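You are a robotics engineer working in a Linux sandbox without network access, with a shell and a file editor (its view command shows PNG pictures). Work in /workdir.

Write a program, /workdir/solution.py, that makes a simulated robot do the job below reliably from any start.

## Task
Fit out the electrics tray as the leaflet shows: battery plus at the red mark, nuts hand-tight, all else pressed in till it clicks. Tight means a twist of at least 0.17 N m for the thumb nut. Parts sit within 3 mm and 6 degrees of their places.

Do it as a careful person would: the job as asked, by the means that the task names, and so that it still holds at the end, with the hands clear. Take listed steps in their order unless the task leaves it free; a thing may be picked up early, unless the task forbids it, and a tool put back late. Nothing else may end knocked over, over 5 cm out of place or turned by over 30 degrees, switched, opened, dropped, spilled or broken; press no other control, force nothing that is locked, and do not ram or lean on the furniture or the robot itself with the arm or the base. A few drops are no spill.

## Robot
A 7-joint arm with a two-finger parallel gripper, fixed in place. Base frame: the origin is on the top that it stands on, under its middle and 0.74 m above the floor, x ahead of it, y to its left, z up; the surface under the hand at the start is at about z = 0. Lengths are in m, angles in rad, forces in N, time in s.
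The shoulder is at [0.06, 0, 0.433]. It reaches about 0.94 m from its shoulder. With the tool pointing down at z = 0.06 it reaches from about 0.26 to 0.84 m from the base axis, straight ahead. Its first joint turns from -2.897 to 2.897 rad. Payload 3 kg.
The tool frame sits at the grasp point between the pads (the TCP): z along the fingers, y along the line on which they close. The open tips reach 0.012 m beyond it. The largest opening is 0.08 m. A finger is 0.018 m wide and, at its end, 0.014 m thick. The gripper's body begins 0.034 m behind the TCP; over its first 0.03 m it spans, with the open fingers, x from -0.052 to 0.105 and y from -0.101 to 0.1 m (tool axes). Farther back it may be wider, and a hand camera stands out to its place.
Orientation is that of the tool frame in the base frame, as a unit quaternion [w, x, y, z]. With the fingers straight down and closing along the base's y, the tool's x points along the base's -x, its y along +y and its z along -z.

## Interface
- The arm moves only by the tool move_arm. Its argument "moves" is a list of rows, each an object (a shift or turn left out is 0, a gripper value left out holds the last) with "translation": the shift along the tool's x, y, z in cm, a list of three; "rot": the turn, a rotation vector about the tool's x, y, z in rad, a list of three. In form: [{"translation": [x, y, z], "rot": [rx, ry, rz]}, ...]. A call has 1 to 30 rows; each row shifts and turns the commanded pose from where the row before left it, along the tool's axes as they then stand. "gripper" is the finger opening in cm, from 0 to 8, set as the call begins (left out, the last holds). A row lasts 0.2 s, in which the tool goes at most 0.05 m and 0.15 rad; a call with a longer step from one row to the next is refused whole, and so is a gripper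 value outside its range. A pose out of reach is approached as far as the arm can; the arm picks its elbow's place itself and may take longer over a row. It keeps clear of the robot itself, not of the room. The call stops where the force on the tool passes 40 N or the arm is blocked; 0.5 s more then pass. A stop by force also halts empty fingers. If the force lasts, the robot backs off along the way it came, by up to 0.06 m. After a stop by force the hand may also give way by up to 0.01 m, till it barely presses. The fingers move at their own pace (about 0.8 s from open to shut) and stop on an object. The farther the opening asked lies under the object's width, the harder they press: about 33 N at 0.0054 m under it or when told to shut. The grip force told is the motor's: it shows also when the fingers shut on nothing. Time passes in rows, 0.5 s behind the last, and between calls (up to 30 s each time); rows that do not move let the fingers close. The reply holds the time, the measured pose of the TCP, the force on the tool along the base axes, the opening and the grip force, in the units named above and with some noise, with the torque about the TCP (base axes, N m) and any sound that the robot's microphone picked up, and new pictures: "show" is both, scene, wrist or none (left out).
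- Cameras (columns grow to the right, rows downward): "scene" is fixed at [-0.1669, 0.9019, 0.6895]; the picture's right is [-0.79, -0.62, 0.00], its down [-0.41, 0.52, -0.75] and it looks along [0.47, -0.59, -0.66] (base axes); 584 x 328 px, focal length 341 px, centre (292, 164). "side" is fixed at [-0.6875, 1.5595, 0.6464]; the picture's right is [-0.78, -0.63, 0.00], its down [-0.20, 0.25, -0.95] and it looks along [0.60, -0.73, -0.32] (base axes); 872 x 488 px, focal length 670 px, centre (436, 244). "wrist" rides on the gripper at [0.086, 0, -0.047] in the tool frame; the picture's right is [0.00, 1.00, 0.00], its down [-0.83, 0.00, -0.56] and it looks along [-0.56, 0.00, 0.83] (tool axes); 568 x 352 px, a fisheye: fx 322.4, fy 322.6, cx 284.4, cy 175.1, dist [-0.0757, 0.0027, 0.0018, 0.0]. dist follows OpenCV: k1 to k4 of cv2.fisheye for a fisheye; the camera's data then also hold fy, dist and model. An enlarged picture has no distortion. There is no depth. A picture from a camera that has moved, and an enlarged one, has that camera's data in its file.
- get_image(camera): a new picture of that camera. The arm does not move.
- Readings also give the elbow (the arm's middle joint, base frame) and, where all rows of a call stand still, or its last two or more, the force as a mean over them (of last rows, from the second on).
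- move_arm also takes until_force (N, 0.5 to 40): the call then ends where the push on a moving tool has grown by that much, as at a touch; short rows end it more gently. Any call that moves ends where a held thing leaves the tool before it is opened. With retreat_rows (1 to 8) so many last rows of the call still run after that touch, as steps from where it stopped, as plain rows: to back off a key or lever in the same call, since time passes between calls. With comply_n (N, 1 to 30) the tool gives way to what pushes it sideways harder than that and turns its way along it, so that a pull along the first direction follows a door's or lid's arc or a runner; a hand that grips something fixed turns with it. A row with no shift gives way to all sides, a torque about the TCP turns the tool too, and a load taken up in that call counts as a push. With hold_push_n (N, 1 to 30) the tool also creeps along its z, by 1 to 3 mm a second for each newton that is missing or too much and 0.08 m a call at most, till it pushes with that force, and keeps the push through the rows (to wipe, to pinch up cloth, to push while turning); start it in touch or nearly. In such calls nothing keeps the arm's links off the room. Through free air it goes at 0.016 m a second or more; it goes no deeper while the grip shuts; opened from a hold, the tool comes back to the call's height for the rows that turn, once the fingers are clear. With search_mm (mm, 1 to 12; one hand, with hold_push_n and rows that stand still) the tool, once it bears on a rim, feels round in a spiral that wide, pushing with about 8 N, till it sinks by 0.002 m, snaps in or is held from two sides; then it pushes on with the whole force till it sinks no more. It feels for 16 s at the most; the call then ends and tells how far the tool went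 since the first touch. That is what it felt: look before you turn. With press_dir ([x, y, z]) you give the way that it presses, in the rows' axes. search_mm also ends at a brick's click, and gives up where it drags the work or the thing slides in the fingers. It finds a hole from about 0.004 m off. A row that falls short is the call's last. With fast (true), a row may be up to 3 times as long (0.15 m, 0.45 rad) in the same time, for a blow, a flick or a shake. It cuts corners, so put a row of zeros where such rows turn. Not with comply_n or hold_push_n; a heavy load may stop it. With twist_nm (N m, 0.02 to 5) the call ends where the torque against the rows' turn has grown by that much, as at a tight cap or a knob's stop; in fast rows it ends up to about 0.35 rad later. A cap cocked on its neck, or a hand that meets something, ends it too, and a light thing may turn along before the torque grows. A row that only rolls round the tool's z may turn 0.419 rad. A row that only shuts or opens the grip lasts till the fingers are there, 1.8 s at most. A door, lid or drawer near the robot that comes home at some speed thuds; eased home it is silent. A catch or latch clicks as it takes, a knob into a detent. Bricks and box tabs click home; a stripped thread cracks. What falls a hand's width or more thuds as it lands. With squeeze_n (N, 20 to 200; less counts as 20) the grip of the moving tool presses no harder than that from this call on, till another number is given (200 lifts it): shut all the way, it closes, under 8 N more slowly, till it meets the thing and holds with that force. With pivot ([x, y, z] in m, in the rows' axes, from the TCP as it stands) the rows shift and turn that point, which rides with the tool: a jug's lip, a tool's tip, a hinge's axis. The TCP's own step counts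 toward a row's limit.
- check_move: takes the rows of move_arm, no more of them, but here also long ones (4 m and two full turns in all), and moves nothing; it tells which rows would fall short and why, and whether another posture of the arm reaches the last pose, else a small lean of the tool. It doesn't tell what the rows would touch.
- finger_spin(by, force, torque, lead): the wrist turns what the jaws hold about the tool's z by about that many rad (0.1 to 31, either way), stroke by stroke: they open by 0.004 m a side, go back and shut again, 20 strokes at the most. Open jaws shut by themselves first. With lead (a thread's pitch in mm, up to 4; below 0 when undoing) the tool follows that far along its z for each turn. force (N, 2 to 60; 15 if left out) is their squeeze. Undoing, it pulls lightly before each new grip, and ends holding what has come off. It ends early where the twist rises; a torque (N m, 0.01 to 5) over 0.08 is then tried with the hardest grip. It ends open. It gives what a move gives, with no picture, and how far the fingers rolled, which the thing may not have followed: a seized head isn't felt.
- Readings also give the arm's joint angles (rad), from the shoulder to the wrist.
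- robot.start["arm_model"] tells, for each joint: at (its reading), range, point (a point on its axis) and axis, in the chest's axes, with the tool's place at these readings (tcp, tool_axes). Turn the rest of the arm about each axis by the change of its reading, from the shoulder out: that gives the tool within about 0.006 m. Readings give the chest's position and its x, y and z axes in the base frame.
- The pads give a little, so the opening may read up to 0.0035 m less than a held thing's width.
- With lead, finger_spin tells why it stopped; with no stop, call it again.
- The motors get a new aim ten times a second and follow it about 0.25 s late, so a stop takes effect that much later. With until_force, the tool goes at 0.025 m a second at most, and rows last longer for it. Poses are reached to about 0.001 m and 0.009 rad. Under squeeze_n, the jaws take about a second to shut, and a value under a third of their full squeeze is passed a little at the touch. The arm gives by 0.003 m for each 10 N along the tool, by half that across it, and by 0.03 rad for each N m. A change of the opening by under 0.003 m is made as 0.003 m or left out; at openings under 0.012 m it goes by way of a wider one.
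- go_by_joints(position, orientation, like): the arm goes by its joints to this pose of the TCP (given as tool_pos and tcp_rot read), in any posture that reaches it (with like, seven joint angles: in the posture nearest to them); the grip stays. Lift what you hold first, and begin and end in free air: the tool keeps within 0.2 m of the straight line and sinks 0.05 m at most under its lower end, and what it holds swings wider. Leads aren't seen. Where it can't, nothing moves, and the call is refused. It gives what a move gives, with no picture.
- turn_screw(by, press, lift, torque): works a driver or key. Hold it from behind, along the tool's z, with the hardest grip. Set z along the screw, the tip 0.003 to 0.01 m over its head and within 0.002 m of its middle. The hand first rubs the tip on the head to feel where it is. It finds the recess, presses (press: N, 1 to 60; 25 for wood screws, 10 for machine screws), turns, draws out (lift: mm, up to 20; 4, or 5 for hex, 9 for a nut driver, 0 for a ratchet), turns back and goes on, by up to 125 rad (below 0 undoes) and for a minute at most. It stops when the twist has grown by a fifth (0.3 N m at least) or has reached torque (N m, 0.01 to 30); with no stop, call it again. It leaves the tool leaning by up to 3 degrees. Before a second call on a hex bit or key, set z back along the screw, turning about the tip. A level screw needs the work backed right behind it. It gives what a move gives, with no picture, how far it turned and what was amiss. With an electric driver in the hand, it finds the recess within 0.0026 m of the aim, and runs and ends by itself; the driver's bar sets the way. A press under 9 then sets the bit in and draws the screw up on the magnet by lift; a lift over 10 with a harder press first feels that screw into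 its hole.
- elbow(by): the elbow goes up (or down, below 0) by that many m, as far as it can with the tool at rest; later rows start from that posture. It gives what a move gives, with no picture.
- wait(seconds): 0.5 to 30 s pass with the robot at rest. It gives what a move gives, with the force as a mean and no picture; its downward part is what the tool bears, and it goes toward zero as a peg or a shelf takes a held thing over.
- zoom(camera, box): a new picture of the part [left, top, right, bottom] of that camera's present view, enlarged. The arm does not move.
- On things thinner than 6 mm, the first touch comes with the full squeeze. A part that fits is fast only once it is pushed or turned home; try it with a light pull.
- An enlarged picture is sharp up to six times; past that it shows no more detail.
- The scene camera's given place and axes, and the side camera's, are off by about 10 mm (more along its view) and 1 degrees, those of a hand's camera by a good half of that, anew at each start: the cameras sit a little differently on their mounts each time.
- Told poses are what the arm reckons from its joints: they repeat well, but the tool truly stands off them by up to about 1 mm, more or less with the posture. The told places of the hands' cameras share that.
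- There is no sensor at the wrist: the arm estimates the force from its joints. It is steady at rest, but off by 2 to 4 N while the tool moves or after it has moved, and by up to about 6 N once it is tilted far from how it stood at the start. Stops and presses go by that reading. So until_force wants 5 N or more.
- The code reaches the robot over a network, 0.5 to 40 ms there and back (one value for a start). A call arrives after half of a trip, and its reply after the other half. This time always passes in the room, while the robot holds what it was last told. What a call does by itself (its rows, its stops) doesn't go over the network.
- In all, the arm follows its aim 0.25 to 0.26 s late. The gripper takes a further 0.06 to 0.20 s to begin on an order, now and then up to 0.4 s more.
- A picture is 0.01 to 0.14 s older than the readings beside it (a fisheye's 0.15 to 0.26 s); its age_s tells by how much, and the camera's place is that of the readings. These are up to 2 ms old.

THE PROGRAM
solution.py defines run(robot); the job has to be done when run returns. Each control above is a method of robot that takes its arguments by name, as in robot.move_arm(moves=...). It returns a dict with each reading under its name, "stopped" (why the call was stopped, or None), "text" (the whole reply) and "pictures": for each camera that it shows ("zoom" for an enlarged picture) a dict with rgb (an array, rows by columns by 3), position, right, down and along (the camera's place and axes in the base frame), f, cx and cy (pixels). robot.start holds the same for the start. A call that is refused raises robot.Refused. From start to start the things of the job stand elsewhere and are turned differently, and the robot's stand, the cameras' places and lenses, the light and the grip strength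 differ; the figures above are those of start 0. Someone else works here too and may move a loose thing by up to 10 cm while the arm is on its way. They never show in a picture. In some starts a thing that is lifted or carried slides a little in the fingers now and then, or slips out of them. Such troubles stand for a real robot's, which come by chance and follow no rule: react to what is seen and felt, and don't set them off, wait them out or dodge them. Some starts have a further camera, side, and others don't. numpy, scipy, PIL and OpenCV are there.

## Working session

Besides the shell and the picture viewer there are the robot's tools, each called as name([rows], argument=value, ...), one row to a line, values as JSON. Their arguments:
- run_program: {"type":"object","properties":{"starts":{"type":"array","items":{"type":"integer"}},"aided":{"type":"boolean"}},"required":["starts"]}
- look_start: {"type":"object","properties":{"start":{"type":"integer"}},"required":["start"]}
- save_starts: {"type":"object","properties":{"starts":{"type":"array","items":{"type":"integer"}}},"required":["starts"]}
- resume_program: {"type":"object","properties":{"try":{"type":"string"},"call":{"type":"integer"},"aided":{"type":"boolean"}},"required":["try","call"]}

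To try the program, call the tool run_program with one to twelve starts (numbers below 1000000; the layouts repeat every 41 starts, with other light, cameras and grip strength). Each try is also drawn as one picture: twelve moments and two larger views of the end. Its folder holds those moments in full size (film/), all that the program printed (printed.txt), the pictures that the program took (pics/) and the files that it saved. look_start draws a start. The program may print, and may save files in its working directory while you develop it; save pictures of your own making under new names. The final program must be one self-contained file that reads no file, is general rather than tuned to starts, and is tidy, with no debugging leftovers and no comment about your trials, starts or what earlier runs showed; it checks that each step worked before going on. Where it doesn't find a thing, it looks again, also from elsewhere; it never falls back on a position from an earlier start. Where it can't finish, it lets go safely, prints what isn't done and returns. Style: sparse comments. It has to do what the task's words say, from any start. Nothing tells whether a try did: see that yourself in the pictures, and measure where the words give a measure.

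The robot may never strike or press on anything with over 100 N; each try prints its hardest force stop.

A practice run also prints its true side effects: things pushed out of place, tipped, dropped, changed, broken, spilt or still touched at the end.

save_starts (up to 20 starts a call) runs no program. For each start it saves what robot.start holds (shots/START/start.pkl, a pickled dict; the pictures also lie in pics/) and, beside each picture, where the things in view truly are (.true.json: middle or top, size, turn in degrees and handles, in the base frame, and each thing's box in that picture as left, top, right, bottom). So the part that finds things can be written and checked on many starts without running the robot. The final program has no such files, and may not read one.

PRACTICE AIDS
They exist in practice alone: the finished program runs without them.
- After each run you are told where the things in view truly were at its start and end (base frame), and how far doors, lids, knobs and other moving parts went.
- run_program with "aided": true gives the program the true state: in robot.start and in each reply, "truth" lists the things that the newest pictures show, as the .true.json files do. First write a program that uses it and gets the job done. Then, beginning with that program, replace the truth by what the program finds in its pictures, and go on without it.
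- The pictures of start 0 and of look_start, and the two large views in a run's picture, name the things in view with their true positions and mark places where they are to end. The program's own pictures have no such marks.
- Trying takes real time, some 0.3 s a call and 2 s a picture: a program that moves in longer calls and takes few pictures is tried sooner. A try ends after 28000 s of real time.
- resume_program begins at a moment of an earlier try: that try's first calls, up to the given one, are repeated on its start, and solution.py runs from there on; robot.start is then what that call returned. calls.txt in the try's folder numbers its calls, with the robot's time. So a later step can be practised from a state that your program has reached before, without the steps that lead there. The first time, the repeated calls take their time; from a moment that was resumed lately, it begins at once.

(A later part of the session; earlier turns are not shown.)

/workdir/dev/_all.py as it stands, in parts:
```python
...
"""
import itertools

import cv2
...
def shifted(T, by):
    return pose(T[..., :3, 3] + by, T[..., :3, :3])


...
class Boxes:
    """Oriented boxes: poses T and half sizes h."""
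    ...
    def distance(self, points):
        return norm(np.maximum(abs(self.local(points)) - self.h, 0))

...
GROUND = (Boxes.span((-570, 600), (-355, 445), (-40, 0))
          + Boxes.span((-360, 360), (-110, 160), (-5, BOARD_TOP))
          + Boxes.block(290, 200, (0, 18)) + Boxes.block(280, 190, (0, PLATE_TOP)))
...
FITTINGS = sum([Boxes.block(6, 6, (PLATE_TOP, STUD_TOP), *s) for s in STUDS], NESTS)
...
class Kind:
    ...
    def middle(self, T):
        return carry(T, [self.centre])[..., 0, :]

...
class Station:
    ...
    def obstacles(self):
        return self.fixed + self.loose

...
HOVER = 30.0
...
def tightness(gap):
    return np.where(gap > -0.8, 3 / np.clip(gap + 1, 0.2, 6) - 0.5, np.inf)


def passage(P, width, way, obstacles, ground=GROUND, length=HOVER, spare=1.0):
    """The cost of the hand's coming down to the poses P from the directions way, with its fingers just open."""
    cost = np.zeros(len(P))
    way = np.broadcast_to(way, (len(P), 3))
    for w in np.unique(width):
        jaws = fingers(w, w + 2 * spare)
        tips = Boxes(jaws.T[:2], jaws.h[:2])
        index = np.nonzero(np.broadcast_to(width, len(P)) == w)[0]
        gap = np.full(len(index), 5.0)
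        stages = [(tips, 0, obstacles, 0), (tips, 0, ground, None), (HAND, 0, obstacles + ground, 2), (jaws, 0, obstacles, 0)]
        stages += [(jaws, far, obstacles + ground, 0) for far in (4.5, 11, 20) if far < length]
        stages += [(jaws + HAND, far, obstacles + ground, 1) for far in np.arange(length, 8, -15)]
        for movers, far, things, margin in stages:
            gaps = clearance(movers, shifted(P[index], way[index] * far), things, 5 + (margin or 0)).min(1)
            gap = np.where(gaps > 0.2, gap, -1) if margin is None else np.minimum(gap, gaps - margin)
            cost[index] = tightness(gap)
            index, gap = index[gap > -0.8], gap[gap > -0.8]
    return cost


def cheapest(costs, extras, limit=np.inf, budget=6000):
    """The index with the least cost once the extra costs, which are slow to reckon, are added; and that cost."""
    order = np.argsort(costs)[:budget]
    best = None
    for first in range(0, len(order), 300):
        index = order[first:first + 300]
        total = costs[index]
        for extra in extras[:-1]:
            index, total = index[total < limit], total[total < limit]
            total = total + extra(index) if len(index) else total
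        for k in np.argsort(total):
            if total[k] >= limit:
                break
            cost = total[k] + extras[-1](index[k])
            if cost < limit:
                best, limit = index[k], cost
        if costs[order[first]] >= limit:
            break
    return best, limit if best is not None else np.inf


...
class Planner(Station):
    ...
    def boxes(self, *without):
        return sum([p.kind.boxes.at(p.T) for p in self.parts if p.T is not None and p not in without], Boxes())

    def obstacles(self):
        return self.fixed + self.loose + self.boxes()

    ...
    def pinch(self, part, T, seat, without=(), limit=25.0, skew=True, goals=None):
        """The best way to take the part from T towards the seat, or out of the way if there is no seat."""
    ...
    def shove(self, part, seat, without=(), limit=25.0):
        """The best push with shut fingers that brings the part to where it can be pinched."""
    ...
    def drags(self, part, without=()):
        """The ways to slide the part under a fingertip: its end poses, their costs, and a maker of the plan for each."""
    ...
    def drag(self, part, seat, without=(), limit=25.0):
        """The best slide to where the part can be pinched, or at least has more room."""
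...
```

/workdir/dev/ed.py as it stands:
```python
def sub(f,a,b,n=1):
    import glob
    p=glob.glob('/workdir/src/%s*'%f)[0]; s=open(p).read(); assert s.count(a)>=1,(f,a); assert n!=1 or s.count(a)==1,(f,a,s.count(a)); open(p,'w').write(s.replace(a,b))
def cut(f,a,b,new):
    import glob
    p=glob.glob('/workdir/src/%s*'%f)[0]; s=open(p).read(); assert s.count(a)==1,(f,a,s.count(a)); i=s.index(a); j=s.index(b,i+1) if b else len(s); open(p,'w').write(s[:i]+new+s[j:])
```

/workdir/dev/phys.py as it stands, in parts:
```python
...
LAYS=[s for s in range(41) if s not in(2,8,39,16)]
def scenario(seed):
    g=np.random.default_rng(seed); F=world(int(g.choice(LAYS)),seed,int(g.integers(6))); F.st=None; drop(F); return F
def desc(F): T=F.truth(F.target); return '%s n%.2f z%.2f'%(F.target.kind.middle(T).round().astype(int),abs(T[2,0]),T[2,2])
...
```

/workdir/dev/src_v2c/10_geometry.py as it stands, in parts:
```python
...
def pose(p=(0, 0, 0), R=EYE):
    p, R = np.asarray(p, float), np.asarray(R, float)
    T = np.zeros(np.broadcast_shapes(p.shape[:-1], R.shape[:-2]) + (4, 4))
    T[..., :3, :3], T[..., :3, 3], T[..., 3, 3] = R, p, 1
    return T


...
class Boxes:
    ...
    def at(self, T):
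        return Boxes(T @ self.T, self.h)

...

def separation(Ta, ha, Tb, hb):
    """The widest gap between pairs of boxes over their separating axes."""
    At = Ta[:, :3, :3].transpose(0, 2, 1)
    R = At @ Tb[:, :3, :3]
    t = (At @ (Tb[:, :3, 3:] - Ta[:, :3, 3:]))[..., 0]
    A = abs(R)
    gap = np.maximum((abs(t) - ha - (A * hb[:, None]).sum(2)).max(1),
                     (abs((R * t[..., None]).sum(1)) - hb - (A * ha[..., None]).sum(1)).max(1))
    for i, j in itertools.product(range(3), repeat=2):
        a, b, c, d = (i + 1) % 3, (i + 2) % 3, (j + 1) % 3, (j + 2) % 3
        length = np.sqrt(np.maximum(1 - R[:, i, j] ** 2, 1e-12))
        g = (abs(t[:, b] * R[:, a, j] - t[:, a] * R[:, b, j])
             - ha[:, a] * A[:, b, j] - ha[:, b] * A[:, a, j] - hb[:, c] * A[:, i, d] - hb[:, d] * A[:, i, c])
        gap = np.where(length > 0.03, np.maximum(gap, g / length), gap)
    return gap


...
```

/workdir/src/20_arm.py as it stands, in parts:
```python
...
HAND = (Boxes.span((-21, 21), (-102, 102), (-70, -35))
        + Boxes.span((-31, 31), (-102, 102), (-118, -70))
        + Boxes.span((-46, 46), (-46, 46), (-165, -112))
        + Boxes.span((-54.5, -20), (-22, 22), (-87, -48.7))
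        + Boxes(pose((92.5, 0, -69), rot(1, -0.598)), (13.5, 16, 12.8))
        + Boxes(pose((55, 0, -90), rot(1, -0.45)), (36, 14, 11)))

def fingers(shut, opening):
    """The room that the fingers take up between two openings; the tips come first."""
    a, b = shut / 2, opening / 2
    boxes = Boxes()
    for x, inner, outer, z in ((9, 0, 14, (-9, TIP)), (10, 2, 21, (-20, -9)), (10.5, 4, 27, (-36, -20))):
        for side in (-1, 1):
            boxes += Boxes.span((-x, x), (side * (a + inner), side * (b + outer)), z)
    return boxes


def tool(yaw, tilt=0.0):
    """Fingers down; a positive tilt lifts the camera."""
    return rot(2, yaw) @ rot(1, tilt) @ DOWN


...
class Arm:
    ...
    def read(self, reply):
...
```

```bash
cd /workdir; cat src/50_station.py; cat dev/spy.py dev/seg.py dev/build.sh
```

```text
# ---------------------------------------------------------------- moving about and looking

BERTH = 22.0


class Station:
    """The arm and its camera at the bench."""

    def __init__(self, robot):
        self.robot = robot
        self.arm = Arm(robot)
        self.joints = self.arm.joints
        self.lens = robot.start['pictures']['wrist']
        self.mount = inv(self.arm.told) @ View([self.lens], None, 0).mount
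        self.correction = np.eye(4)
        self.gains = np.ones(3, np.float32)
        self.fixed = self.scenery = STAND
        self.leaflet = LEAFLET_ANYWHERE
        self.loose = Boxes()
        self.load = Boxes()

    def obstacles(self):
        return self.fixed + self.loose

    def arm_clearance(self, q, obstacles=None):
        centres, radii = self.joints.balls(q)
        obstacles = self.obstacles() if obstacles is None else obstacles
        return (obstacles.distance(carry(self.arm.base, centres)).min(-1) - radii).min(-1)

    def posture(self, T, also=(), obstacles=None, margin=12):
        """The easiest clear posture at T from which the other poses can be reached, and its strain."""
        to_base = inv(self.arm.base)
        q = self.joints.postures(to_base @ T)
        strain = self.joints.strain(q)
        for _ in range(5):
            if not len(q) or strain.min() > 3:
                break
            best = strain.argmin()
            way = [q[best]]
            for other in also:
                way.append(self.joints.follow(way[-1], to_base @ other))
                if way[-1] is None or self.joints.slack(way[-1]) < 0.04:
                    break
            else:
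                if self.arm_clearance(np.array(way), obstacles).min() > margin:
                    return way[-1], float(self.joints.strain(np.array(way)).max())
            keep = abs(q - q[best]).max(1) > 0.35
            q, strain = q[keep], strain[keep]
        return None, np.inf

    def gaps(self, q):
        """The room round the hand and round the arm's links in each posture."""
        movers = fingers(self.arm.width, self.arm.width) + HAND + self.load
        T = self.arm.base @ self.joints.forward(q)
        return clearance(movers, T, self.obstacles(), BERTH).min(1), np.minimum(self.arm_clearance(q), BERTH)

    def hazard(self, a, b):
        """The cost of swinging between two postures: for passing close to things, and for carrying a load high."""
        length = abs(b - a).max()
        count = 6 + max(14 * length, norm(self.joints.forward(a) - self.joints.forward(b)).sum() / 25)
        q = a + np.linspace(0, 1, int(count))[:, None] * (b - a)
        hand, links = self.gaps(q)
        if hand.min() < min(hand[0], hand[-1], 7) - 1.5 or links.min() < min(links[0], links[-1], 14) - 3:
            return np.inf
        p = self.joints.forward(q)[:, :3, 3]
        chord = np.linspace(p[0], p[-1], 20)
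        if norm(p[:, None] - chord).min(1).max() > 170 or p[:, 2].min() < chord[:, 2].min() - 40:
            return np.inf
        due = np.minimum(hand[0] + 0.15 * norm(p - p[0]), hand[-1] + 0.15 * norm(p - p[-1]))
        height = bool(len(self.load.h)) * max(p[:, 2].mean() - 80, 0)
        return 0.5 * (np.minimum(due, BERTH) - hand - 1).clip(0).max() + length * height / 100

    def raised(self, q, height):
        T = self.arm.base @ self.joints.forward(q)
        if T[2, 3] >= height:
            return q
        outward = unit((T[:3, 3] - self.arm.base[:3, 3]) * (1, 1, 0))
        for out in (0, 50, 110, -60):
            up = self.joints.follow(q, inv(self.arm.base) @ shifted(T, UP * (height - T[2, 3]) + outward * out))
            if up is not None and self.joints.slack(up) > 0.02:
                return up
        return q

    def aside(self, q):
        """The nearest posture level with q from which the hand can rise."""
        for far, heading in [(0, 0), *grid((30, 60, 100, 150), around(8))]:
            side = self.joints.follow(q, shifted(self.joints.forward(q), far * rot(2, heading)[:, 0]))
            if side is not None and self.joints.slack(side) > 0.02:
                if self.hazard(q, side) + self.hazard(side, self.raised(side, 150)) < np.inf:
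                    return side
        return q

    def stopovers(self, ends):
        ends = [*map(self.aside, ends), ends.mean(0)]
        stops = [self.raised(end, height) for end in ends for height in (0, 115, 150, 200, 280, 380)]
        for end, (shoulder, elbow) in itertools.product(ends, ((0, 2.1), (-0.45, 2.4))):
            stops += [np.r_[end[0], shoulder, 0, elbow, end[4:]], np.r_[end[0], shoulder, 0, elbow, 0, 1.1, end[6]]]
        stops = np.unique(stops, axis=0)
        return stops[np.minimum(*self.gaps(stops)) > 5]

    def above(self, q):
        """The posture straight over q, as little higher as gives the hand room to swing, and how much higher it is."""
        ways, lifts = [q], (0, 10, 22, 36, 52, 70)
        for lift in lifts[1:]:
            up = self.joints.follow(ways[-1], shifted(self.joints.forward(q), UP * lift))
            if up is None or self.joints.slack(up) < 0.04:
                break
            ways.append(up)
        room = np.minimum(*self.gaps(np.array(ways)))
        best = np.where(np.cumprod(room > min(room[0], 4) - 0.5), np.minimum(room, 10), -np.inf).argmax()
        return ways[best], lifts[best]

    def route(self, q, barred):
        """The postures on the way to q, which is as low as is safe and has none of the barred legs."""
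        stops = np.array([self.arm.q, q])
        if barred or self.hazard(*stops) > 0.8:
            stops = np.r_[stops, self.stopovers(stops)]
        costs = abs(stops[:, None] - stops).max(-1) + 0.5
        for leg in barred:
            costs[np.ix_(*[abs(stops - end).max(1) < 0.2 for end in leg])] = np.inf
        known = set()
        while True:
            before = dijkstra(np.where(costs < np.inf, costs, 0), indices=0, return_predecessors=True)[1]
            if before[1] < 0:
                raise Trouble('there is no clear way to a place')
            way = [1]
            while way[0] != 0:
                way.insert(0, before[way[0]])
            legs = [leg for leg in zip(way, way[1:]) if leg not in known]
            if not legs:
                return stops[way[1:]]
            for i, j in legs:
                costs[i, j] += self.hazard(stops[i], stops[j])
                known.add((i, j))

    def travel(self, T, q):
        """Goes through free air to T, which the posture q reaches."""
        rise, (q, lift), barred = self.above(self.arm.q)[1], self.above(q), []
        if rise:
            self.arm.nudge(UP * rise, 15)
        while len(barred) < 25:
            way = self.route(q, barred)
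            for left, stop in zip(range(len(way))[::-1], way):
                if not self.arm.swing(stop, None if left else shifted(T, UP * lift)):
                    barred.append((self.arm.q, stop))
                    break
            else:
                if not lift or self.arm.line(T, 12):
                    return
                break
        raise Trouble('the arm found no way to a place')

    def camera(self, T):
        return T @ self.mount @ self.correction

    def zoom(self, boxes):
        self.arm.rest()
        pictures = [self.robot.zoom(camera='wrist', box=box)['pictures']['zoom'] for box in boxes]
        return self.register(View(pictures, self.arm.told, self.arm.width))

    def register(self, view):
        view.T = self.arm.base @ view.mount @ self.correction
        view.gains = self.gains
        view.blockers = fingers(view.opening, view.opening).at(self.arm.base @ view.told)
        return view

    def shoot(self, points, grain=0.5):
        """A view that takes in the points, with pixels of at most about grain mm."""
        p = carry(inv(self.camera(self.arm.T)), points)
        xy = np.clip(p[:, :2] / np.maximum(p[:, 2:], 10), (-0.7, -0.58), (0.7, 0.5))
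        lo, extent = xy.min(0), np.maximum(np.ptp(xy, axis=0), 0.05)
        counts = np.ceil(extent / (540 * grain / max(p[:, 2].mean(), 40)))
        half = max(0.525 * (extent / counts).max(), 0.14)
        boxes = []
        for tile in grid(*map(range, counts.astype(int))):
            corners = lo + extent * (tile + 0.5) / counts + half * grid((-1, 1), (-1, 1))
            theta = np.arctan(norm(corners))
            radius = theta * (1 + self.lens['dist'][0] * theta ** 2) * self.lens['f']
            uv = unit(corners) * radius[:, None] + (self.lens['cx'], self.lens['cy'])
            u, v = np.clip(uv, 0, self.lens['rgb'].shape[1::-1]).round().T
            boxes.append([int(u[:2].max()), int(v[::2].max()), int(u[2:].min()), int(v[1::2].min())])
        view = self.zoom(boxes)
        view.middle = np.mean(points, 0)
        return view

    def relate(self, view, blockers=Boxes()):
        """Sets the view right by the bench's edges in it; returns the correction."""
        patch = Patch(view, view.middle, 600, 'bright', blockers=blockers)
        near, far = (fit(BENCH, [patch], np.eye(4), [spread, spread, 0.8] + [0.002] * 3, reaches, view.middle)
                     for spread, reaches in ((0.8, (2, 1.5, 1, 0.7)), (3, (5, 3.5, 2, 1.2, 0.7))))
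        drift = inv(far if support(BENCH, [patch], far)[0] > 1.2 * support(BENCH, [patch], near)[0] + 25 else near)
        view.T, view.blockers = drift @ view.T, view.blockers.at(drift)
        return drift

    def viewpoint(self, target, distance, bearing, slant=0.55, freedom=0.8):
        """A clear pose from which the camera sees the target from about this bearing and slant."""
        turn, lower, above, far = grid(steps(freedom, 0.2), (0, -0.15, 0.2), (0.15, 0, 0.3), (1, 1.25, 1.55, 2)).T
        R = tool(bearing + turn + PI, 0.6 - slant - lower - above)
        sight = (rot(2, bearing + turn) @ rot(1, slant + lower))[:, :, 2]
        eyes = target + sight * (distance * far)[:, None]
        T = pose(eyes - R @ self.mount[:3, 3], R)
        cost = abs(turn) + 1.5 * abs(lower) + 2 * abs(above - 0.15) + 1.5 * (far - 1)
        obstacles = self.obstacles()
        movers = fingers(self.arm.width, self.arm.width) + HAND + self.load
        cost += 9 * (clearance(movers, T, obstacles, 25).min(1) < 25)
        cost += 2 * obstacles.hide(target + sight * 22, eyes)
        best = (8, None, None)
        for i in np.argsort(cost):
            if cost[i] >= best[0]:
                break
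            q, strain = self.posture(T[i], margin=25)
            best = min(best, (cost[i] + strain, T[i], q), key=lambda item: item[0])
        if best[1] is None:
            raise Trouble('no place to look from')
        return best[1:]

    def find_tray(self):
        def overlook(azimuth):
            T = pose(rot(2, azimuth) @ (390, 0, 400), tool(azimuth, 0.45))
            self.travel(T, self.posture(T)[0])

        if self.arm.T[2, 3] < 330:
            self.arm.nudge(UP * (330 - self.arm.T[2, 3]))
        for azimuth in (0.2, 0.9, -0.6, -1.4, 1.6):
            overlook(azimuth)
            for T in tray_candidates(self.zoom([[0, 0, *self.lens['rgb'].shape[1::-1]]])):
                if 250 < norm(T[:2, 3]) < 700 and T[0, 3] > 0:
                    overlook(np.arctan2(T[1, 3], T[0, 3]))
                    T, share = tray_in(self.shoot(carry(T, TRAY_CORNERS), 1), T)
                    if share > 0.4:
                        return self.set_board(T)
        raise Trouble('the tray was not found')

    def set_board(self, T):
        """T is the board's pose in the robot's frame."""
        middle = carry(T, [TRAY_MIDDLE])[0]
        R = rot(2, np.arctan2(T[1, 0], T[0, 0]))
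        self.arm.base = inv(pose((middle - R @ TRAY_MIDDLE) * (1, 1, 0), R))
        self.nominal = self.arm.base
        self.furnish(self.leaflet)

    def furnish(self, leaflet):
        self.leaflet, stand = leaflet, STAND.at(self.nominal)
        self.scenery = stand if leaflet is LEAFLET_ANYWHERE else stand + leaflet
        self.furniture = FITTINGS + ROOM + leaflet + stand
        self.fixed = GROUND + self.furniture

    def survey(self, turn=0.0):
        """Views of the whole bench, from both sides."""
        views = []
        for x, bearing in ((-330, 0), (-330, PI), (0, PI), (0, 0), (330, PI), (330, 0)):
            try:
                self.travel(*self.viewpoint(np.array([x, 20.0, 10]), 400, bearing + turn, 0.45))
            except Trouble:
                continue
            views.append(self.shoot(grid((x - 200, x + 200), (-230, 245), [10]), 0.55))
        return views

    def calibrate(self):
        """Finds the camera's true place on the hand and the board's on the table; returns a survey."""
        views, trays = [], []
        for bearing in (-PI / 2, PI, PI / 2, 0, 2.4, -0.8, 0.8, -2.4):
            aside = rot(2, bearing)[:, 1] * 70 * (-1) ** len(views)
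            try:
                self.travel(*self.viewpoint(TRAY_MIDDLE + aside, 280, bearing, 0.45, 0.4))
            except Trouble:
                continue
            view = self.shoot(TRAY_CORNERS)
            T, share = tray_in(view, np.eye(4))
            if share > 0.4:
                views.append(view)
                trays.append(inv(view.T) @ T)
            if len(views) == 4:
                break
        if len(views) < 3:
            raise Trouble('the tray could not be measured')

        def board(x):
            return pose((x[6], x[7], 0), rot(2, x[8]))

        def place(x):
            return inv(self.arm.base @ np.array([view.mount for view in views]) @ moved(np.eye(4), x)) @ board(x)

        def adopt(x):
            self.correction = moved(np.eye(4), x)
            self.set_board(inv(self.arm.base) @ board(x))
            for view in views:
                self.register(view)
            x[6:] = 0

        spread = np.array([6, 6, 12, 0.015, 0.015, 0.015, 30, 30, 0.1])
        probes = TRAY_MIDDLE + grid((-90, 90), (-50, 50), [0])
        x = np.zeros(9)
        for _ in range(3):
            miss = [carry(place(x + d), probes).ravel() for d in np.r_[[0 * x], np.diag(spread * 1e-3)]]
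            J, r = np.transpose(miss[1:] - miss[0]) * 1e3, miss[0] - carry(np.array(trays), probes).ravel()
            x += np.linalg.solve(J.T @ J + np.eye(9), -J.T @ r - x / spread) * spread
        adopt(x)
        self.gains = white_balance(views)
        survey = self.survey()
        views += survey
        patches = [Patch(view, view.middle, 600, 'bright') for view in views]
        adopt(align(BENCH, patches, place, spread, (5, 4, 3, 2, 1.5, 1, 0.7), x))
        self.furnish(leaflet_in(survey))
        return survey

import pickle, time, traceback, sys as _sys
_run = run
def run(robot):
    LOG=open('log.txt','w'); S={'t':0,'n':0,'truth':[],'depth':0,'F':None,'views':[],'t0':time.time(),'cpu':time.process_time()}
    np.set_printoptions(precision=1,suppress=True,linewidth=200)
    def log(*a):
        LOG.write('%4d %4.0f %s%s\n'%(S['n'],S['t'],' '*S['depth'],' '.join(str(x) for x in a))); LOG.flush()
    known=('t:','tool_pos','tcp_rot','ft_force','wrist_torque','grip_width','finger_force','joint angles','elbow','chest position','chest axes','joints allow','mean force','stops so far')
    class R:
        Refused=robot.Refused; start=robot.start
        def __getattr__(s,k):
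            f=getattr(robot,k)
            def g(**kw):
                try: r=f(**kw)
                except robot.Refused as e: log('!refused',k,str(e)[:150],*([np.round(S['F'].arm.q,2).tolist(),np.round(kw['like'],2).tolist()] if 'like' in kw else [])); raise
                S['n']+=1
                S['t']=r.get('t',S['t'])
                if r.get('truth'): S['truth']=r['truth']
                if k in('move_arm','go_by_joints','finger_spin'):
                    ex=[l[:130] for l in r['text'].split('\n') if l and not l.startswith(known)]
                    F=S['F']
                    if ex and F: log('.',k[:4],(F.arm.base@np.r_[np.array(r['tool_pos'])*1000,1])[:3],'F',np.array(r['ft_force']),'w%.1f'%(r['grip_width']*1000),[e.replace('the force on the tool changed by as much as was asked','UF').split('; the')[0] for e in ex])
                return r
            return g
    SHORT={'scooter battery':'battery','hold-down bar':'bar','five amp fuse':'5 A fuse','ten amp fuse':'10 A fuse','fifteen amp fuse':'15 A fuse','twenty amp fuse':'20 A fuse','thirty amp fuse':'30 A fuse','thumb nut':'thumb nut','terminal cap':'cap','square relay':'relay','ignition unit':'ignition unit','finned regulator':'regulator','round flasher':'flasher','fuse cover':'fuse cover'}
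    def mid(kind,T): return carry(T,[(kind.corners.min(0)+kind.corners.max(0))/2])[0]
    def tru(kind,T):
        F=S['F']; ts=[t for t in S['truth'] if SHORT.get(t['name'])==kind.name.replace('red ','').replace('black ','')]
        if not ts or T is None: return ''
        B=getattr(F,'true_base',None)
        if B is None:
            b=inv(F.nominal); a=np.round(np.arctan2(b[1,0],b[0,0])/(PI/4))*PI/4
            c=min([(285,280),(235,380),(470,68),(285,380),(285,180),(400,-4),(380,-235),(380,-285),(435,103)],key=lambda c:norm(b[:2,3]-c))
            B=F.true_base=inv(pose((*c,0),rot(2,a)))
        m=mid(kind,T); cs=[carry(B,[np.array(t['centre'])*1000])[0] for t in ts]; i=int(np.argmin(norm(np.array(cs)-m)))
        return 'ERR%s tilt %d/%d'%(m-cs[i],np.degrees(angle_between(T[:3,2],UP)),ts[i]['tilt'])
    def show(x):
        if isinstance(x,Part): return '<%s %s>'%(x.kind.name,None if x.T is None else mid(x.kind,x.T))
        if isinstance(x,Seat): return '[%s %d]'%(x.kind.name,x.T[0,3])
        if isinstance(x,Find): return 'Find(%s z%s %.2f %s) %s'%(mid(x.kind,x.T),x.T[:3,2].round(2).tolist(),x.share,'R' if x.resting else 'free',tru(x.kind,x.T))
        if isinstance(x,Plan):
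            if x.cost==np.inf and not hasattr(x,'end'): return 'Plan(none)'
            d=x.__dict__; return 'Plan(%.1f %s)'%(x.cost,' '.join([d['part'].kind.name if 'part' in d else '','P='+show(d['P']) if 'P' in d else '','push%s'%d['push'] if d.get('push') is not None else ('%s%d^%.0f'%(type(d['goal']).__name__,d['goal'].T[0,3],d['end'][2,3]-d['goal'].T[2,3]) if d.get('goal') else 'floor'),'w%.0f'%d['width'] if 'width' in d else '','' if d.get('flush',True) else 'SKEW']))
        if isinstance(x,np.ndarray) and x.shape==(4,4): return '%s/y%d,t%d'%(x[:3,3],np.degrees(np.arctan2(x[1,1],x[0,1]))-90,np.degrees(np.arccos(np.clip(-x[2,2],-1,1)))*np.sign(x[2,0]+1e-9))
        if isinstance(x,(float,np.floating)): return '%.2f'%x
        if isinstance(x,(tuple,)): return '('+','.join(show(y) for y in x)+')'
        if isinstance(x,(list,View,Boxes)): return '_'
        return str(x)
    def wrap(cls,name,before=True):
        f=getattr(cls,name)
        def g(self,*a,**k):
            args=' '.join(show(x) for x in a); t0=time.process_time()
            if before: log(name,args)
            S['depth']+=1
            try: r=f(self,*a,**k)
            except Exception as e: S['depth']-=1; log('!'+name,type(e).__name__,e); raise
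            S['depth']-=1; dt=time.process_time()-t0
            if not before or r is not None: log(('=' if before else name+' '+args+' ='),show(r),'(%.0fs cpu)'%dt if dt>3 and not before else '')
            return r
        setattr(cls,name,g)
    for n in 'pick insert park set_down press screw push inspect hunt finish recover release review pry'.split(): wrap(Fitter,n)
    for n in 'next_step descend drive locate ending free_spot helper_for'.split(): wrap(Fitter,n,False)
    wrap(Fitter,'play',False)
    def world(F): return [(p.kind.name,p.T,bool(p.seat),p.sure) for p in F.parts]
    _look=Fitter.look; _hand=Fitter.in_hand; _sighted=Fitter.sighted; _seek=Fitter.seek; _zoom=Fitter.zoom
    def zoom(self,boxes):
        v=_zoom(self,boxes); v.id=len(S['views']); S['views'].append([v,None]); S['views'][-1][1]=dict(n=S['n'],world=world(self),tool=self.arm.T,truth=S['truth'],q=self.arm.q)
        if v.id>14:
            old=S['views'][v.id-14]; old[0]=pack(old[0])
        return v
    def pack(v):
        if isinstance(v,dict): return v
        d=dict(v.__dict__); d['rgb']=cv2.imencode('.jpg',v.rgb,[1,95,cv2.IMWRITE_JPEG_SAMPLING_FACTOR,cv2.IMWRITE_JPEG_SAMPLING_FACTOR_444])[1]; d['valid']=cv2.imencode('.png',v.valid)[1]; d['blockers']=(v.blockers.T,v.blockers.h); return d
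    def look(self,*a,**k):
        v=_look(self,*a,**k); d=self.arm.base@inv(self.nominal); m=v.middle
        S['views'][v.id][1].update(tool=self.arm.T,held=self.held and (self.held.kind.name,self.held.G))
        log('view',v.id,v.rgb.shape[:2],'drift',carry(d,[m])[0]-m,'tool',show(self.arm.T)); return v
    _print=print; seen=set()
    def print2(*a):
        t=' '.join(map(str,a))
        if t not in seen and (len(seen)<6 or 'Setback' not in t): _print(t)
        seen.add(t)
    globals()['print']=print2
    def in_hand(self,view,part,loose=False):
        G=part.G; G2,share=_hand(self,view,part,loose); k=part.kind; D=inv(G2)@G
        S['views'][view.id][1]['G2']=G2
        log('in_hand %.2f'%share,'shift',k.middle(inv(G2))-k.middle(inv(G)),'turn',np.degrees(spin_of(D[:3,:3])),'w%.1f'%self.arm.width,tru(k,self.arm.T@inv(G2))); return G2,share
    def sighted(self,part,views=None):
        T=part.T; S['last']=None; r=_sighted(self,part,views); f=S['last']
        if f: S['views'][-1][1]['find']=(part.kind.name,f.T)
        log('sighted',part.kind.name if views else '',r,show(f),'HIDDEN' if f and f.hidden else '','moved %.1f'%difference(part.kind,f.T,T) if f else ''); return r
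    _refine=refine; _search=search
    def refine2(*a,**k):
        S['last']=_refine(*a,**k); return S['last']
    def search2(*a,**k):
        S['note']=_search(*a,**k); return S['note']
    globals().update(refine=refine2,search=search2)
    def seek(self,part,views,region):
        t0=time.process_time(); S['note']=None; _seek(self,part,views,region); log('seek',part.kind.name,show(S['note']).split('ERR')[0],'%.0fs'%(time.process_time()-t0))
    Fitter.look=look; Fitter.in_hand=in_hand; Fitter.sighted=sighted; Fitter.seek=seek; Fitter.zoom=zoom
    _init=Fitter.__init__
    def init(self,r): _init(self,r); S['F']=self
    Fitter.__init__=init
    _adv=Fitter.advance
    def advance(self,seat):
        if seat is not S.get('seat'): log('######',show(seat)); S['seat']=seat
        st={k:v for k,v in self.__dict__.items() if k in('mount','correction','gains','nominal','lens')}
        st.update(leaflet=(self.leaflet.T,self.leaflet.h),world=world(self),n=S['n'],base=self.arm.base,start={k:robot.start[k] for k in('arm_model','chest position') if k in robot.start},held=self.held and (self.parts.index(self.held),self.held.G),seats=[self.parts.index(s.part) if s.part else None for s in sum(self.steps,[])],q=self.arm.q,moves=[p.moves for p in self.parts])
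        S.setdefault('states',[]).append(st)
        if time.time()-S['t0']>globals().get('LIMIT',4000): raise KeyboardInterrupt
        return _adv(self,seat)
    Fitter.advance=advance
    if 'STATE' in globals():
        st=STATE; S['n']=st['call']
        R.start={**st['start'],**robot.start,'pictures':{'wrist':st['lens']}}
        def prepare(F):
            for k in('mount','correction','gains','nominal'): setattr(F,k,st[k])
            F.arm.base=F.nominal; F.furnish(Boxes(*st["leaflet"]) if "leaflet" in st else LEAFLET.at(pose((0,229,3)))); F.arm.base=st['base']
            for p,(name,T,seated,sure) in zip(F.parts,st['world']): p.T=T; p.sure=sure; p.last=None if T is None else p.kind.middle(T)
            for s,i in zip(sum(F.steps,[]),st['seats']):
                if i is not None: s.part=F.parts[i]; s.part.seat=s
            if st['held']: F.held=F.parts[st['held'][0]]; F.held.G=st['held'][1]; F.held.T=None; F.load=F.held.kind.boxes.at(inv(F.held.G))
            if 'EXPERIMENT' in globals():
                EXPERIMENT(F,log,S); raise KeyboardInterrupt
        Fitter.prepare=prepare
    if 'HOOK' in globals(): HOOK(S,log)
    try: _run(R())
    except KeyboardInterrupt: pass
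    except BaseException: log(traceback.format_exc()); print(traceback.format_exc()[-600:])
    finally:
        print('robot %.0f s, real %.0f s, cpu %.0f s, calls %d'%(S['t'],time.time()-S['t0'],time.process_time()-S['cpu'],S['n']))
        pickle.dump(dict(views=[(pack(v),m) for v,m in S['views']],states=S.get('states',[])),open('spy.pkl','wb'))

LIMIT=4200
SEGS=[3]
def HOOK(S,log):
    _l=leaflet
    init=Fitter.__init__
    def init2(self,r):
        init(self,r)
        k=SEGS[int(r.start['pictures']['wrist']['rgb'].sum())%len(SEGS)]
        log('SEGMENT',k); print('SEGMENT',k)
        st=self.steps
        self.steps=[st[:2],st[2:4],st[4:],st,st[2:]][k]
    Fitter.__init__=init2
#!/bin/bash
# build.sh [extra files]: src/*.py + extras -> solution.py
cd /workdir; cat src/[0-9]*.py "$@" > solution.py; python3 -c "import ast;ast.parse(open('solution.py').read())"
```

```bash
cd /workdir/dev; cp -r ../src src_v2d; cat ed.py; cat > e.py <<'E'
from ed import *
s=open('/workdir/src/10_geometry.py').read()
i=s.index('def separation(')
s=s[:i]+'''def extents(T, h):
    """The lowest and the highest coordinates of boxes."""
    half = (abs(T[..., :3, :3]) @ h[..., None])[..., 0]
    return T[..., :3, 3] - half, T[..., :3, 3] + half


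def separation(Ta, ha, Tb, hb):
    """The widest gap between pairs of boxes over their separating axes."""
    At = Ta[:, :3, :3].transpose(0, 2, 1)
    R, t = At @ Tb[:, :3, :3], At @ (Tb[:, :3, 3:] - Ta[:, :3, 3:])
    R, t, ha, hb = (np.ascontiguousarray(np.moveaxis(v, 0, -1), np.float32) for v in (R, t[..., 0], ha, hb))
    A, a, b = abs(R), [1, 2, 0], [2, 0, 1]
    faces = np.maximum(abs(t) - ha - (A * hb).sum(1), abs((R * t[:, None]).sum(0)) - hb - (A * ha[:, None]).sum(0))
    length = np.sqrt(np.maximum(1 - R ** 2, 1e-9))
    edges = (abs(t[b, None] * R[a] - t[a, None] * R[b])
             - ha[a, None] * A[b] - ha[b, None] * A[a] - hb[a] * A[:, b] - hb[b] * A[:, a])
    return np.maximum(faces.max(0), np.where(length > 0.03, edges / length, -np.inf).max((0, 1)))


def clearance(movers, poses, obstacles, cap=12.0):
    """Gap of each moving box to the obstacles at each pose, up to cap."""
    poses = np.reshape(poses, (-1, 4, 4))
    gaps = np.full((len(poses), len(movers.h)), float(cap))
    low, high = extents(obstacles.T, obstacles.h)
    low, high = low - cap, high + cap
    for first in range(0, len(poses), 400):
        T = poses[first:first + 400, None] @ movers.T
        lo, hi = extents(T, movers.h)
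        m, n = np.nonzero(((lo.min(0)[:, None] < high) & (hi.max(0)[:, None] > low)).all(-1))
        k, i = np.nonzero(((lo[:, m] < high[n]) & (hi[:, m] > low[n])).all(-1))
        if len(k):
            gap = separation(T[k, m[i]], movers.h[m[i]], obstacles.T[n[i]], obstacles.h[n[i]])
            np.minimum.at(gaps.ravel(), (first + k) * len(movers.h) + m[i], gap.astype(float))
    return gaps


'''
open('/workdir/src/10_geometry.py','w').write(s)
E
python3 e.py; cat sim.py | head -40; grep -n "\.near(" ../src/*.py; python3 -c "import numpy;print(numpy.__version__)"
export OMP_NUM_THREADS=1 OPENBLAS_NUM_THREADS=1
cat > tc.py <<'E'
from sim import *
import importlib.util
old={}; exec(open('src_v2d/10_geometry.py').read(),old)
g=np.random.default_rng(0)
P=pose(g.uniform((-60,-20,30),(-30,20,60),(3000,3)),tool(g.uniform(0,6.3,3000),g.uniform(-1,1,3000)))
for mv in (fingers(5,7),HAND):
    t=time.time(); a=old['clearance'](mv,P,FITTINGS+GROUND,5); t1=time.time(); b=clearance(mv,P,FITTINGS+GROUND,5); t2=time.time()
    print(t1-t,t2-t1,abs(a-b).max(),(abs(a-b)>0.01).mean())
E
python3 tc.py
```

```text
def sub(f,a,b,n=1):
    import glob
    p=glob.glob('/workdir/src/%s*'%f)[0]; s=open(p).read(); assert s.count(a)>=1,(f,a); assert n!=1 or s.count(a)==1,(f,a,s.count(a)); open(p,'w').write(s.replace(a,b))
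def cut(f,a,b,new):
    import glob
    p=glob.glob('/workdir/src/%s*'%f)[0]; s=open(p).read(); assert s.count(a)==1,(f,a,s.count(a)); i=s.index(a); j=s.index(b,i+1) if b else len(s); open(p,'w').write(s[:i]+new+s[j:])
# planner-only simulation on detected poses
from det import *
def deg(P): return '%+d'%round(np.degrees(np.arccos(np.clip(-P[2,2],-1,1)))*np.sign(P[2,0]+1e-9))
def setup(st):
    S=Planner(Mock(st if os.path.exists('/workdir/shots/%d'%st) else 0)); S.set_board(board_of(st)); S.furnish(Boxes(*pickle.load(open('leaf.pkl','rb'))[st]))
    for i,d in enumerate(pickle.load(open('det_%d.pkl'%st,'rb'))):
        p=Part(ORDER[i][1]); p.T=d[1]; S.parts.append(p)
    return S
def simulate(st,only=None):
    S=setup(st); out=[]; t00=time.time(); n=0
    for k,seat in enumerate(sum(leaflet(),[])):
        cands=[p for p in S.parts if p.kind is seat.kind and not p.seat and p.T is not None]
        if not cands: continue
        part=cands[0]; log=[]; t0=time.time()
        for step in range(7 if only is None or k in only else 0):
            S.slots={}
            plan=S.next_step(part,seat)
            if plan.cost==np.inf: log.append('STUCK'); break
            p=plan.part; nm='' if p is part else '[%s]'%p.kind.name[:7]; n+=1
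            if plan.push is not None: p.T=shifted(p.T,plan.push-unit(plan.push)*2.5); log.append('%spush%s:%.1f'%(nm,plan.push[:2].round(),plan.cost)); continue
            f='f' if p.kind in FUSES.values() and plan.width<9 else ''
            if plan.goal is seat: log.append('%s%s>%s:%.1f'%(f,deg(plan.P),deg(plan.end@plan.G),plan.cost)); break
            p.moves+=1; p.G=plan.G
            if plan.goal:
                log.append('%s%s>%s^%.0f@S%d:%.1f'%(f,deg(plan.P),deg(plan.end@plan.G),plan.end[2,3]-plan.goal.T[2,3],plan.goal.T[0,3],plan.cost)); p.T=plan.goal.T; continue
            T0=p.T; p.T=None
            try: T=S.free_spot(p,plan.end,plan.width,p.kind.middle(T0),seat if p is part else None)
            except Trouble: log.append('NOSPOT'); break
            p.T=T; log.append('%s%s%s%s>%s@%d,%d%s:%.1f'%(nm,f,'' if plan.flush else '~',deg(plan.P),deg(T@plan.G),*p.kind.middle(T)[:2],'U' if T[2,2]>.9 else 'L',plan.cost))
        part.T=seat.T; part.seat=seat
        if log: out.append('%s %s%s'%(seat.kind.name[:6].strip(),' '.join(log),' (%.0fs)'%(time.time()-t0) if time.time()-t0>8 else ''))
    print(st,'%.0fs'%(time.time()-t00),n,' | '.join(out),flush=True)
if __name__=='__main__':
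    only=None if sys.argv[1]=='all' else list(map(int,sys.argv[1].split(',')))
    for st in sys.argv[2:]: simulate(int(st),only)
../src/47_search.py:63:    blockers = blockers.near(centre, radius + 90)
2.3.5
0.038604736328125 0.026854276657104492 0.7817559242248535 0.0009444444444444445
0.1600780487060547 0.03162956237792969 0.682988166809082 5.555555555555556e-05
```

```bash
cd /workdir/dev; export OMP_NUM_THREADS=1 OPENBLAS_NUM_THREADS=1; (python3 -m cProfile -o /tmp/p0.prof phys.py 0 > /tmp/o0.txt 2>&1 &  python3 phys.py 1,2,3,4 ; wait); cat /tmp/o0.txt; python3 -c "
import pstats;pstats.Stats('/tmp/p0.prof').sort_stats('cumtime').print_stats(32)" | cut -c1-130 | tail -36
```

```text
1 ok [112 -63  31] n0.00 z-1.00 3s picks 3 F6 +35w19>floor:8 +30w19>Slot:5 -25w19>Seat:2 
2 NOWAY [-65  50  27] n1.00 z0.00 6s picks 0 F45 drag+0o[-3  7]+0:22 drag+0[13  5]-69:16 !no way !no way !no way -> [-57  61  27] n1.00 z0.00
3 ok [-72  24  31] n0.00 z-1.00 15s picks 3 F20 drag+0[  0 -14]+0:22 drag+0[  0 -14]+0:15 drag+0[  0 -24]+0:13 -5w19>floor:9 +45w19>Slot:4 -25w19>Seat:2 
4 ok [ 30 200   2] n1.00 z0.00 3s picks 3 F8 +30w19>floor:7 +55w19>Slot:3 -30w19>Seat:2 
0 NOWAY [211 -43  11] n1.00 z0.00 51s picks 1 F19 -15w19>floor:17 (replan) !no way !no way -15w19>floor:18 !fingers missed 15 A -15w19>floor:22 (replan) !no way -> [215 -44  11] n1.00 z0.00

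   ncalls  tottime  percall  cumtime  percall filename:lineno(function)
        1    0.000    0.000   52.333   52.333 phys.py:1(<module>)
        1    0.000    0.000   51.491   51.491 phys.py:125(play_out)
        1    0.000    0.000   51.491   51.491 /workdir/dev/_all.py:2800(fill)
       11    0.000    0.000   51.483    4.680 phys.py:102(advance)
       10    0.000    0.000   51.483    5.148 /workdir/dev/_all.py:2765(advance)
     25/6    0.003    0.000   51.314    8.552 /workdir/dev/_all.py:2100(next_step)
  289/259    0.015    0.000   48.908    0.189 /workdir/dev/_all.py:1936(pinch)
      703    0.022    0.000   43.034    0.061 /workdir/dev/_all.py:1918(choose)
    19519    1.854    0.000   39.118    0.002 /workdir/dev/_all.py:1662(passage)
      899    0.110    0.000   38.627    0.043 /workdir/dev/_all.py:1682(cheapest)
     9150    0.023    0.000   38.065    0.004 /workdir/dev/_all.py:1927(<lambda>)
     9150    0.309    0.000   38.042    0.004 /workdir/dev/_all.py:1605(access)
   198661    7.483    0.000   24.701    0.000 /workdir/dev/_all.py:160(clearance)
    53544    5.952    0.000    8.897    0.000 /workdir/dev/_all.py:147(separation)
   327907    0.320    0.000    6.845    0.000 /workdir/dev/_all.py:109(__add__)
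    22915    0.207    0.000    5.582    0.000 /workdir/dev/_all.py:189(fingers)
      516    0.061    0.000    5.514    0.011 /workdir/dev/_all.py:1595(__init__)
       25    0.004    0.000    5.342    0.214 /workdir/dev/_all.py:2075(drag)
   823281    5.021    0.000    5.021    0.000 {method 'reduce' of 'numpy.ufunc' objects}
     5410    2.666    0.000    4.907    0.001 /workdir/dev/_all.py:1615(on_line)
      703    0.127    0.000    4.404    0.006 /workdir/dev/_all.py:1908(goal_costs)
   264972    2.909    0.000    3.838    0.000 /workdir/dev/_all.py:141(extents)
      461    0.489    0.001    3.558    0.008 /workdir/dev/_all.py:1817(rest_poses)
   137263    0.060    0.000    2.615    0.000 {method 'all' of 'numpy.ndarray' objects}
   351029    1.352    0.000    2.475    0.000 /workdir/dev/_all.py:46(pose)
      259    0.001    0.000    2.441    0.009 /workdir/dev/_all.py:1901(goals)
       53    0.002    0.000    2.440    0.046 /workdir/dev/_all.py:1887(good_slots)
   137744    0.589    0.000    2.259    0.000 /workdir/dev/_all.py:95(span)
   267720    0.209    0.000    2.133    0.000 /workdir/dev/_all.py:151(<genexpr>)
```

```bash
cd /workdir/dev; export OMP_NUM_THREADS=1 OPENBLAS_NUM_THREADS=1; cat > e.py <<'E'
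from ed import *
sub('10_','import itertools\n','import functools\nimport itertools\n')
sub('20_','def fingers(shut, opening):','@functools.lru_cache(4096)\ndef fingers(shut, opening):')
cut('60_','def passage(','def cheapest(','''def passage(P, width, way, obstacles, ground=GROUND, length=HOVER, spare=1.0):
    """The cost of the hand's coming down to the poses P from the directions way, with its fingers just open."""
    cost, everything = np.zeros(len(P)), obstacles + ground
    way = np.broadcast_to(way, (len(P), 3))
    for w in np.unique(width):
        jaws = fingers(w, w + 2 * spare)
        tips, hand = Boxes(jaws.T[:2], jaws.h[:2]), jaws + HAND
        index = np.nonzero(np.broadcast_to(width, len(P)) == w)[0]
        gap = np.full(len(index), 5.0)
        stages = [(tips, 0, obstacles, 0), (tips, 0, ground, None), (HAND, 0, everything, 2), (jaws, 0, obstacles, 0)]
        stages += [(jaws, far, everything, 0) for far in (4.5, 11, 20) if far < length]
        stages += [(hand, far, everything, 1) for far in np.arange(length, 8, -15)]
        for movers, far, things, margin in stages:
            if len(index):
                gaps = clearance(movers, shifted(P[index], way[index] * far), things, 5 + (margin or 0)).min(1)
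                gap = np.where(gaps > 0.2, gap, -1) if margin is None else np.minimum(gap, gaps - margin)
                cost[index] = tightness(gap)
                index, gap = index[gap > -0.8], gap[gap > -0.8]
    return cost


''')
E
python3 e.py; cat > t70.py <<'E'
from phys import *
seed=int(sys.argv[1]); g=np.random.default_rng(seed); print('layout',int(g.choice(LAYS)))
F=scenario(seed); p=F.target; print(desc(F), 'base',F.arm.base[:3,3].round(), np.degrees(np.arctan2(F.arm.base[1,0],F.arm.base[0,0])).round())
m=p.kind.middle(p.T); print('axes',p.T[:3,:3].round(2).T)
for o in F.parts:
    if o is not p and o.kind.boxes.at(o.T).distance(m).min()<130: print(o.kind.name,o.kind.middle(o.T).round(),o.kind.boxes.at(o.T).distance(m).min().round())
print('stand',F.scenery.distance(m).round())
t=time.time(); print(F.pinch(p,p.T,F.goal_seat).cost, time.time()-t)
ends,costs,plan=F.drags(p); print(len(ends),np.isfinite(costs).sum(),costs.min(), time.time()-t)
print(F.drag(p,F.goal_seat,limit=32).cost, time.time()-t)
print(F.shove(p,F.goal_seat).cost, time.time()-t)
E
python3 t70.py 0
```

```text
layout 34
[211 -43  11] n1.00 z0.00 base [ 380. -235.   -0.] 90.0
axes [[ 0.   -0.    1.  ]
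 [ 0.32  0.95 -0.  ]
 [-0.95  0.32  0.  ]]
fuse cover [255. -72.  20.] 12.0
flasher [320.  50.  35.] 129.0
relay [271.  89.  21.] 119.0
10 A fuse [219.  51.  11.] 86.0
stand [ 70. 157. 145. 149. 201. 278. 271. 271. 297. 321. 275.]
inf 0.471388578414917
286 0 inf 0.49411725997924805
inf 0.5285043716430664
inf 0.571770429611206
```

```bash
cd /workdir/dev; export OMP_NUM_THREADS=1 OPENBLAS_NUM_THREADS=1; cat > ph.sh <<'E'
#!/bin/bash
# ph.sh script from to : two halves in parallel
cd /workdir/dev; export OMP_NUM_THREADS=1 OPENBLAS_NUM_THREADS=1
m=$((($2+$3)/2)); python3 $1 $2:$m > /tmp/ph1.txt 2>&1 & sleep 1; python3 $1 $m:$3 > /tmp/ph2.txt 2>&1; wait; cat /tmp/ph1.txt /tmp/ph2.txt > /tmp/ph.txt
awk '{print $2}' /tmp/ph.txt | sort | uniq -c | tr '\n' ' '; echo; grep -v ' ok ' /tmp/ph.txt | cut -c1-${W:-260}
E
chmod +x ph.sh; time BUDGET=50 ./ph.sh phys.py 10 90
```

```text
      4 NOWAY       4 STUCK       1 TIME      71 ok 
11 NOWAY [10 20 27] n1.00 z0.00 4s picks 0 F10 drag+34[-2  0]+0:28 drag+0[-2  0]+0:26 drag+0[-2  0]+0:25 !no way !no way !no way -> [ 7 19 27] n1.00 z0.00
17 STUCK [194  56  11] n1.00 z0.00 15s picks 0 F0 !nothing to !nothing to !nothing to !nothing to !nothing to !nothing to !nothing to !nothing to !nothing to !nothing to !nothing to !nothing to !nothing to !nothing to -> [194  56  11] n1.00 z0.00
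35 STUCK [-10  52  27] n1.00 z0.00 4s picks 4 F11 drag+34[-22   9]+0:17 +35w19>floor:10 !10 A fuse slipped [10 A]~+0w21>floor:9 [10 A]+45w19>Slot:4 [10 A]-25w19>Seat:2 (helper seated) -> [ -72 -134    2] n1.00 z0.00
36 NOWAY [-37  59  31] n0.00 z-1.00 12s picks 0 F0 !no way !no way !no way -> [-37  59  31] n0.00 z-1.00
48 STUCK [-6 19 27] n1.00 z0.00 3s picks 2 F8 drag+34[  0 -24]+0:15 +0w19>floor:13 !fingers missed 10 A [10 A]+25w19>Seat:2 (helper seated) -> [-6  6 27] n1.00 z0.00
58 TIME [ 98 -40  31] n0.73 z-0.68 55s picks 5 F8 [10 A]+0w19>floor:7 [10 A]+0w19>floor:7 [10 A]+0w19>floor:9 [5 A ]+0w19>floor:8 [5 A ]+0w19>floor:7 -> [ 98 -40  31] n0.73 z-0.68
64 NOWAY [  45 -215    2] n1.00 z0.00 4s picks 0 F0 !no way !no way !no way -> [  45 -215    2] n1.00 z0.00
75 NOWAY [-86  61  27] n1.00 z0.00 3s picks 0 F0 !no way !no way !no way -> [-86  61  27] n1.00 z0.00
81 STUCK [-86  61  27] n1.00 z0.00 6s picks 3 F8 !no way [10 A]drag+0[38  0]-86:12 [10 A]+0w19>floor:7 [10 A]+45w19>Slot:4 [10 A]-25w19>Seat:2 (helper seated) -> [-86  61  27] n1.00 z0.00
real	3m52.420s
user	6m26.276s
sys	0m3.193s
```

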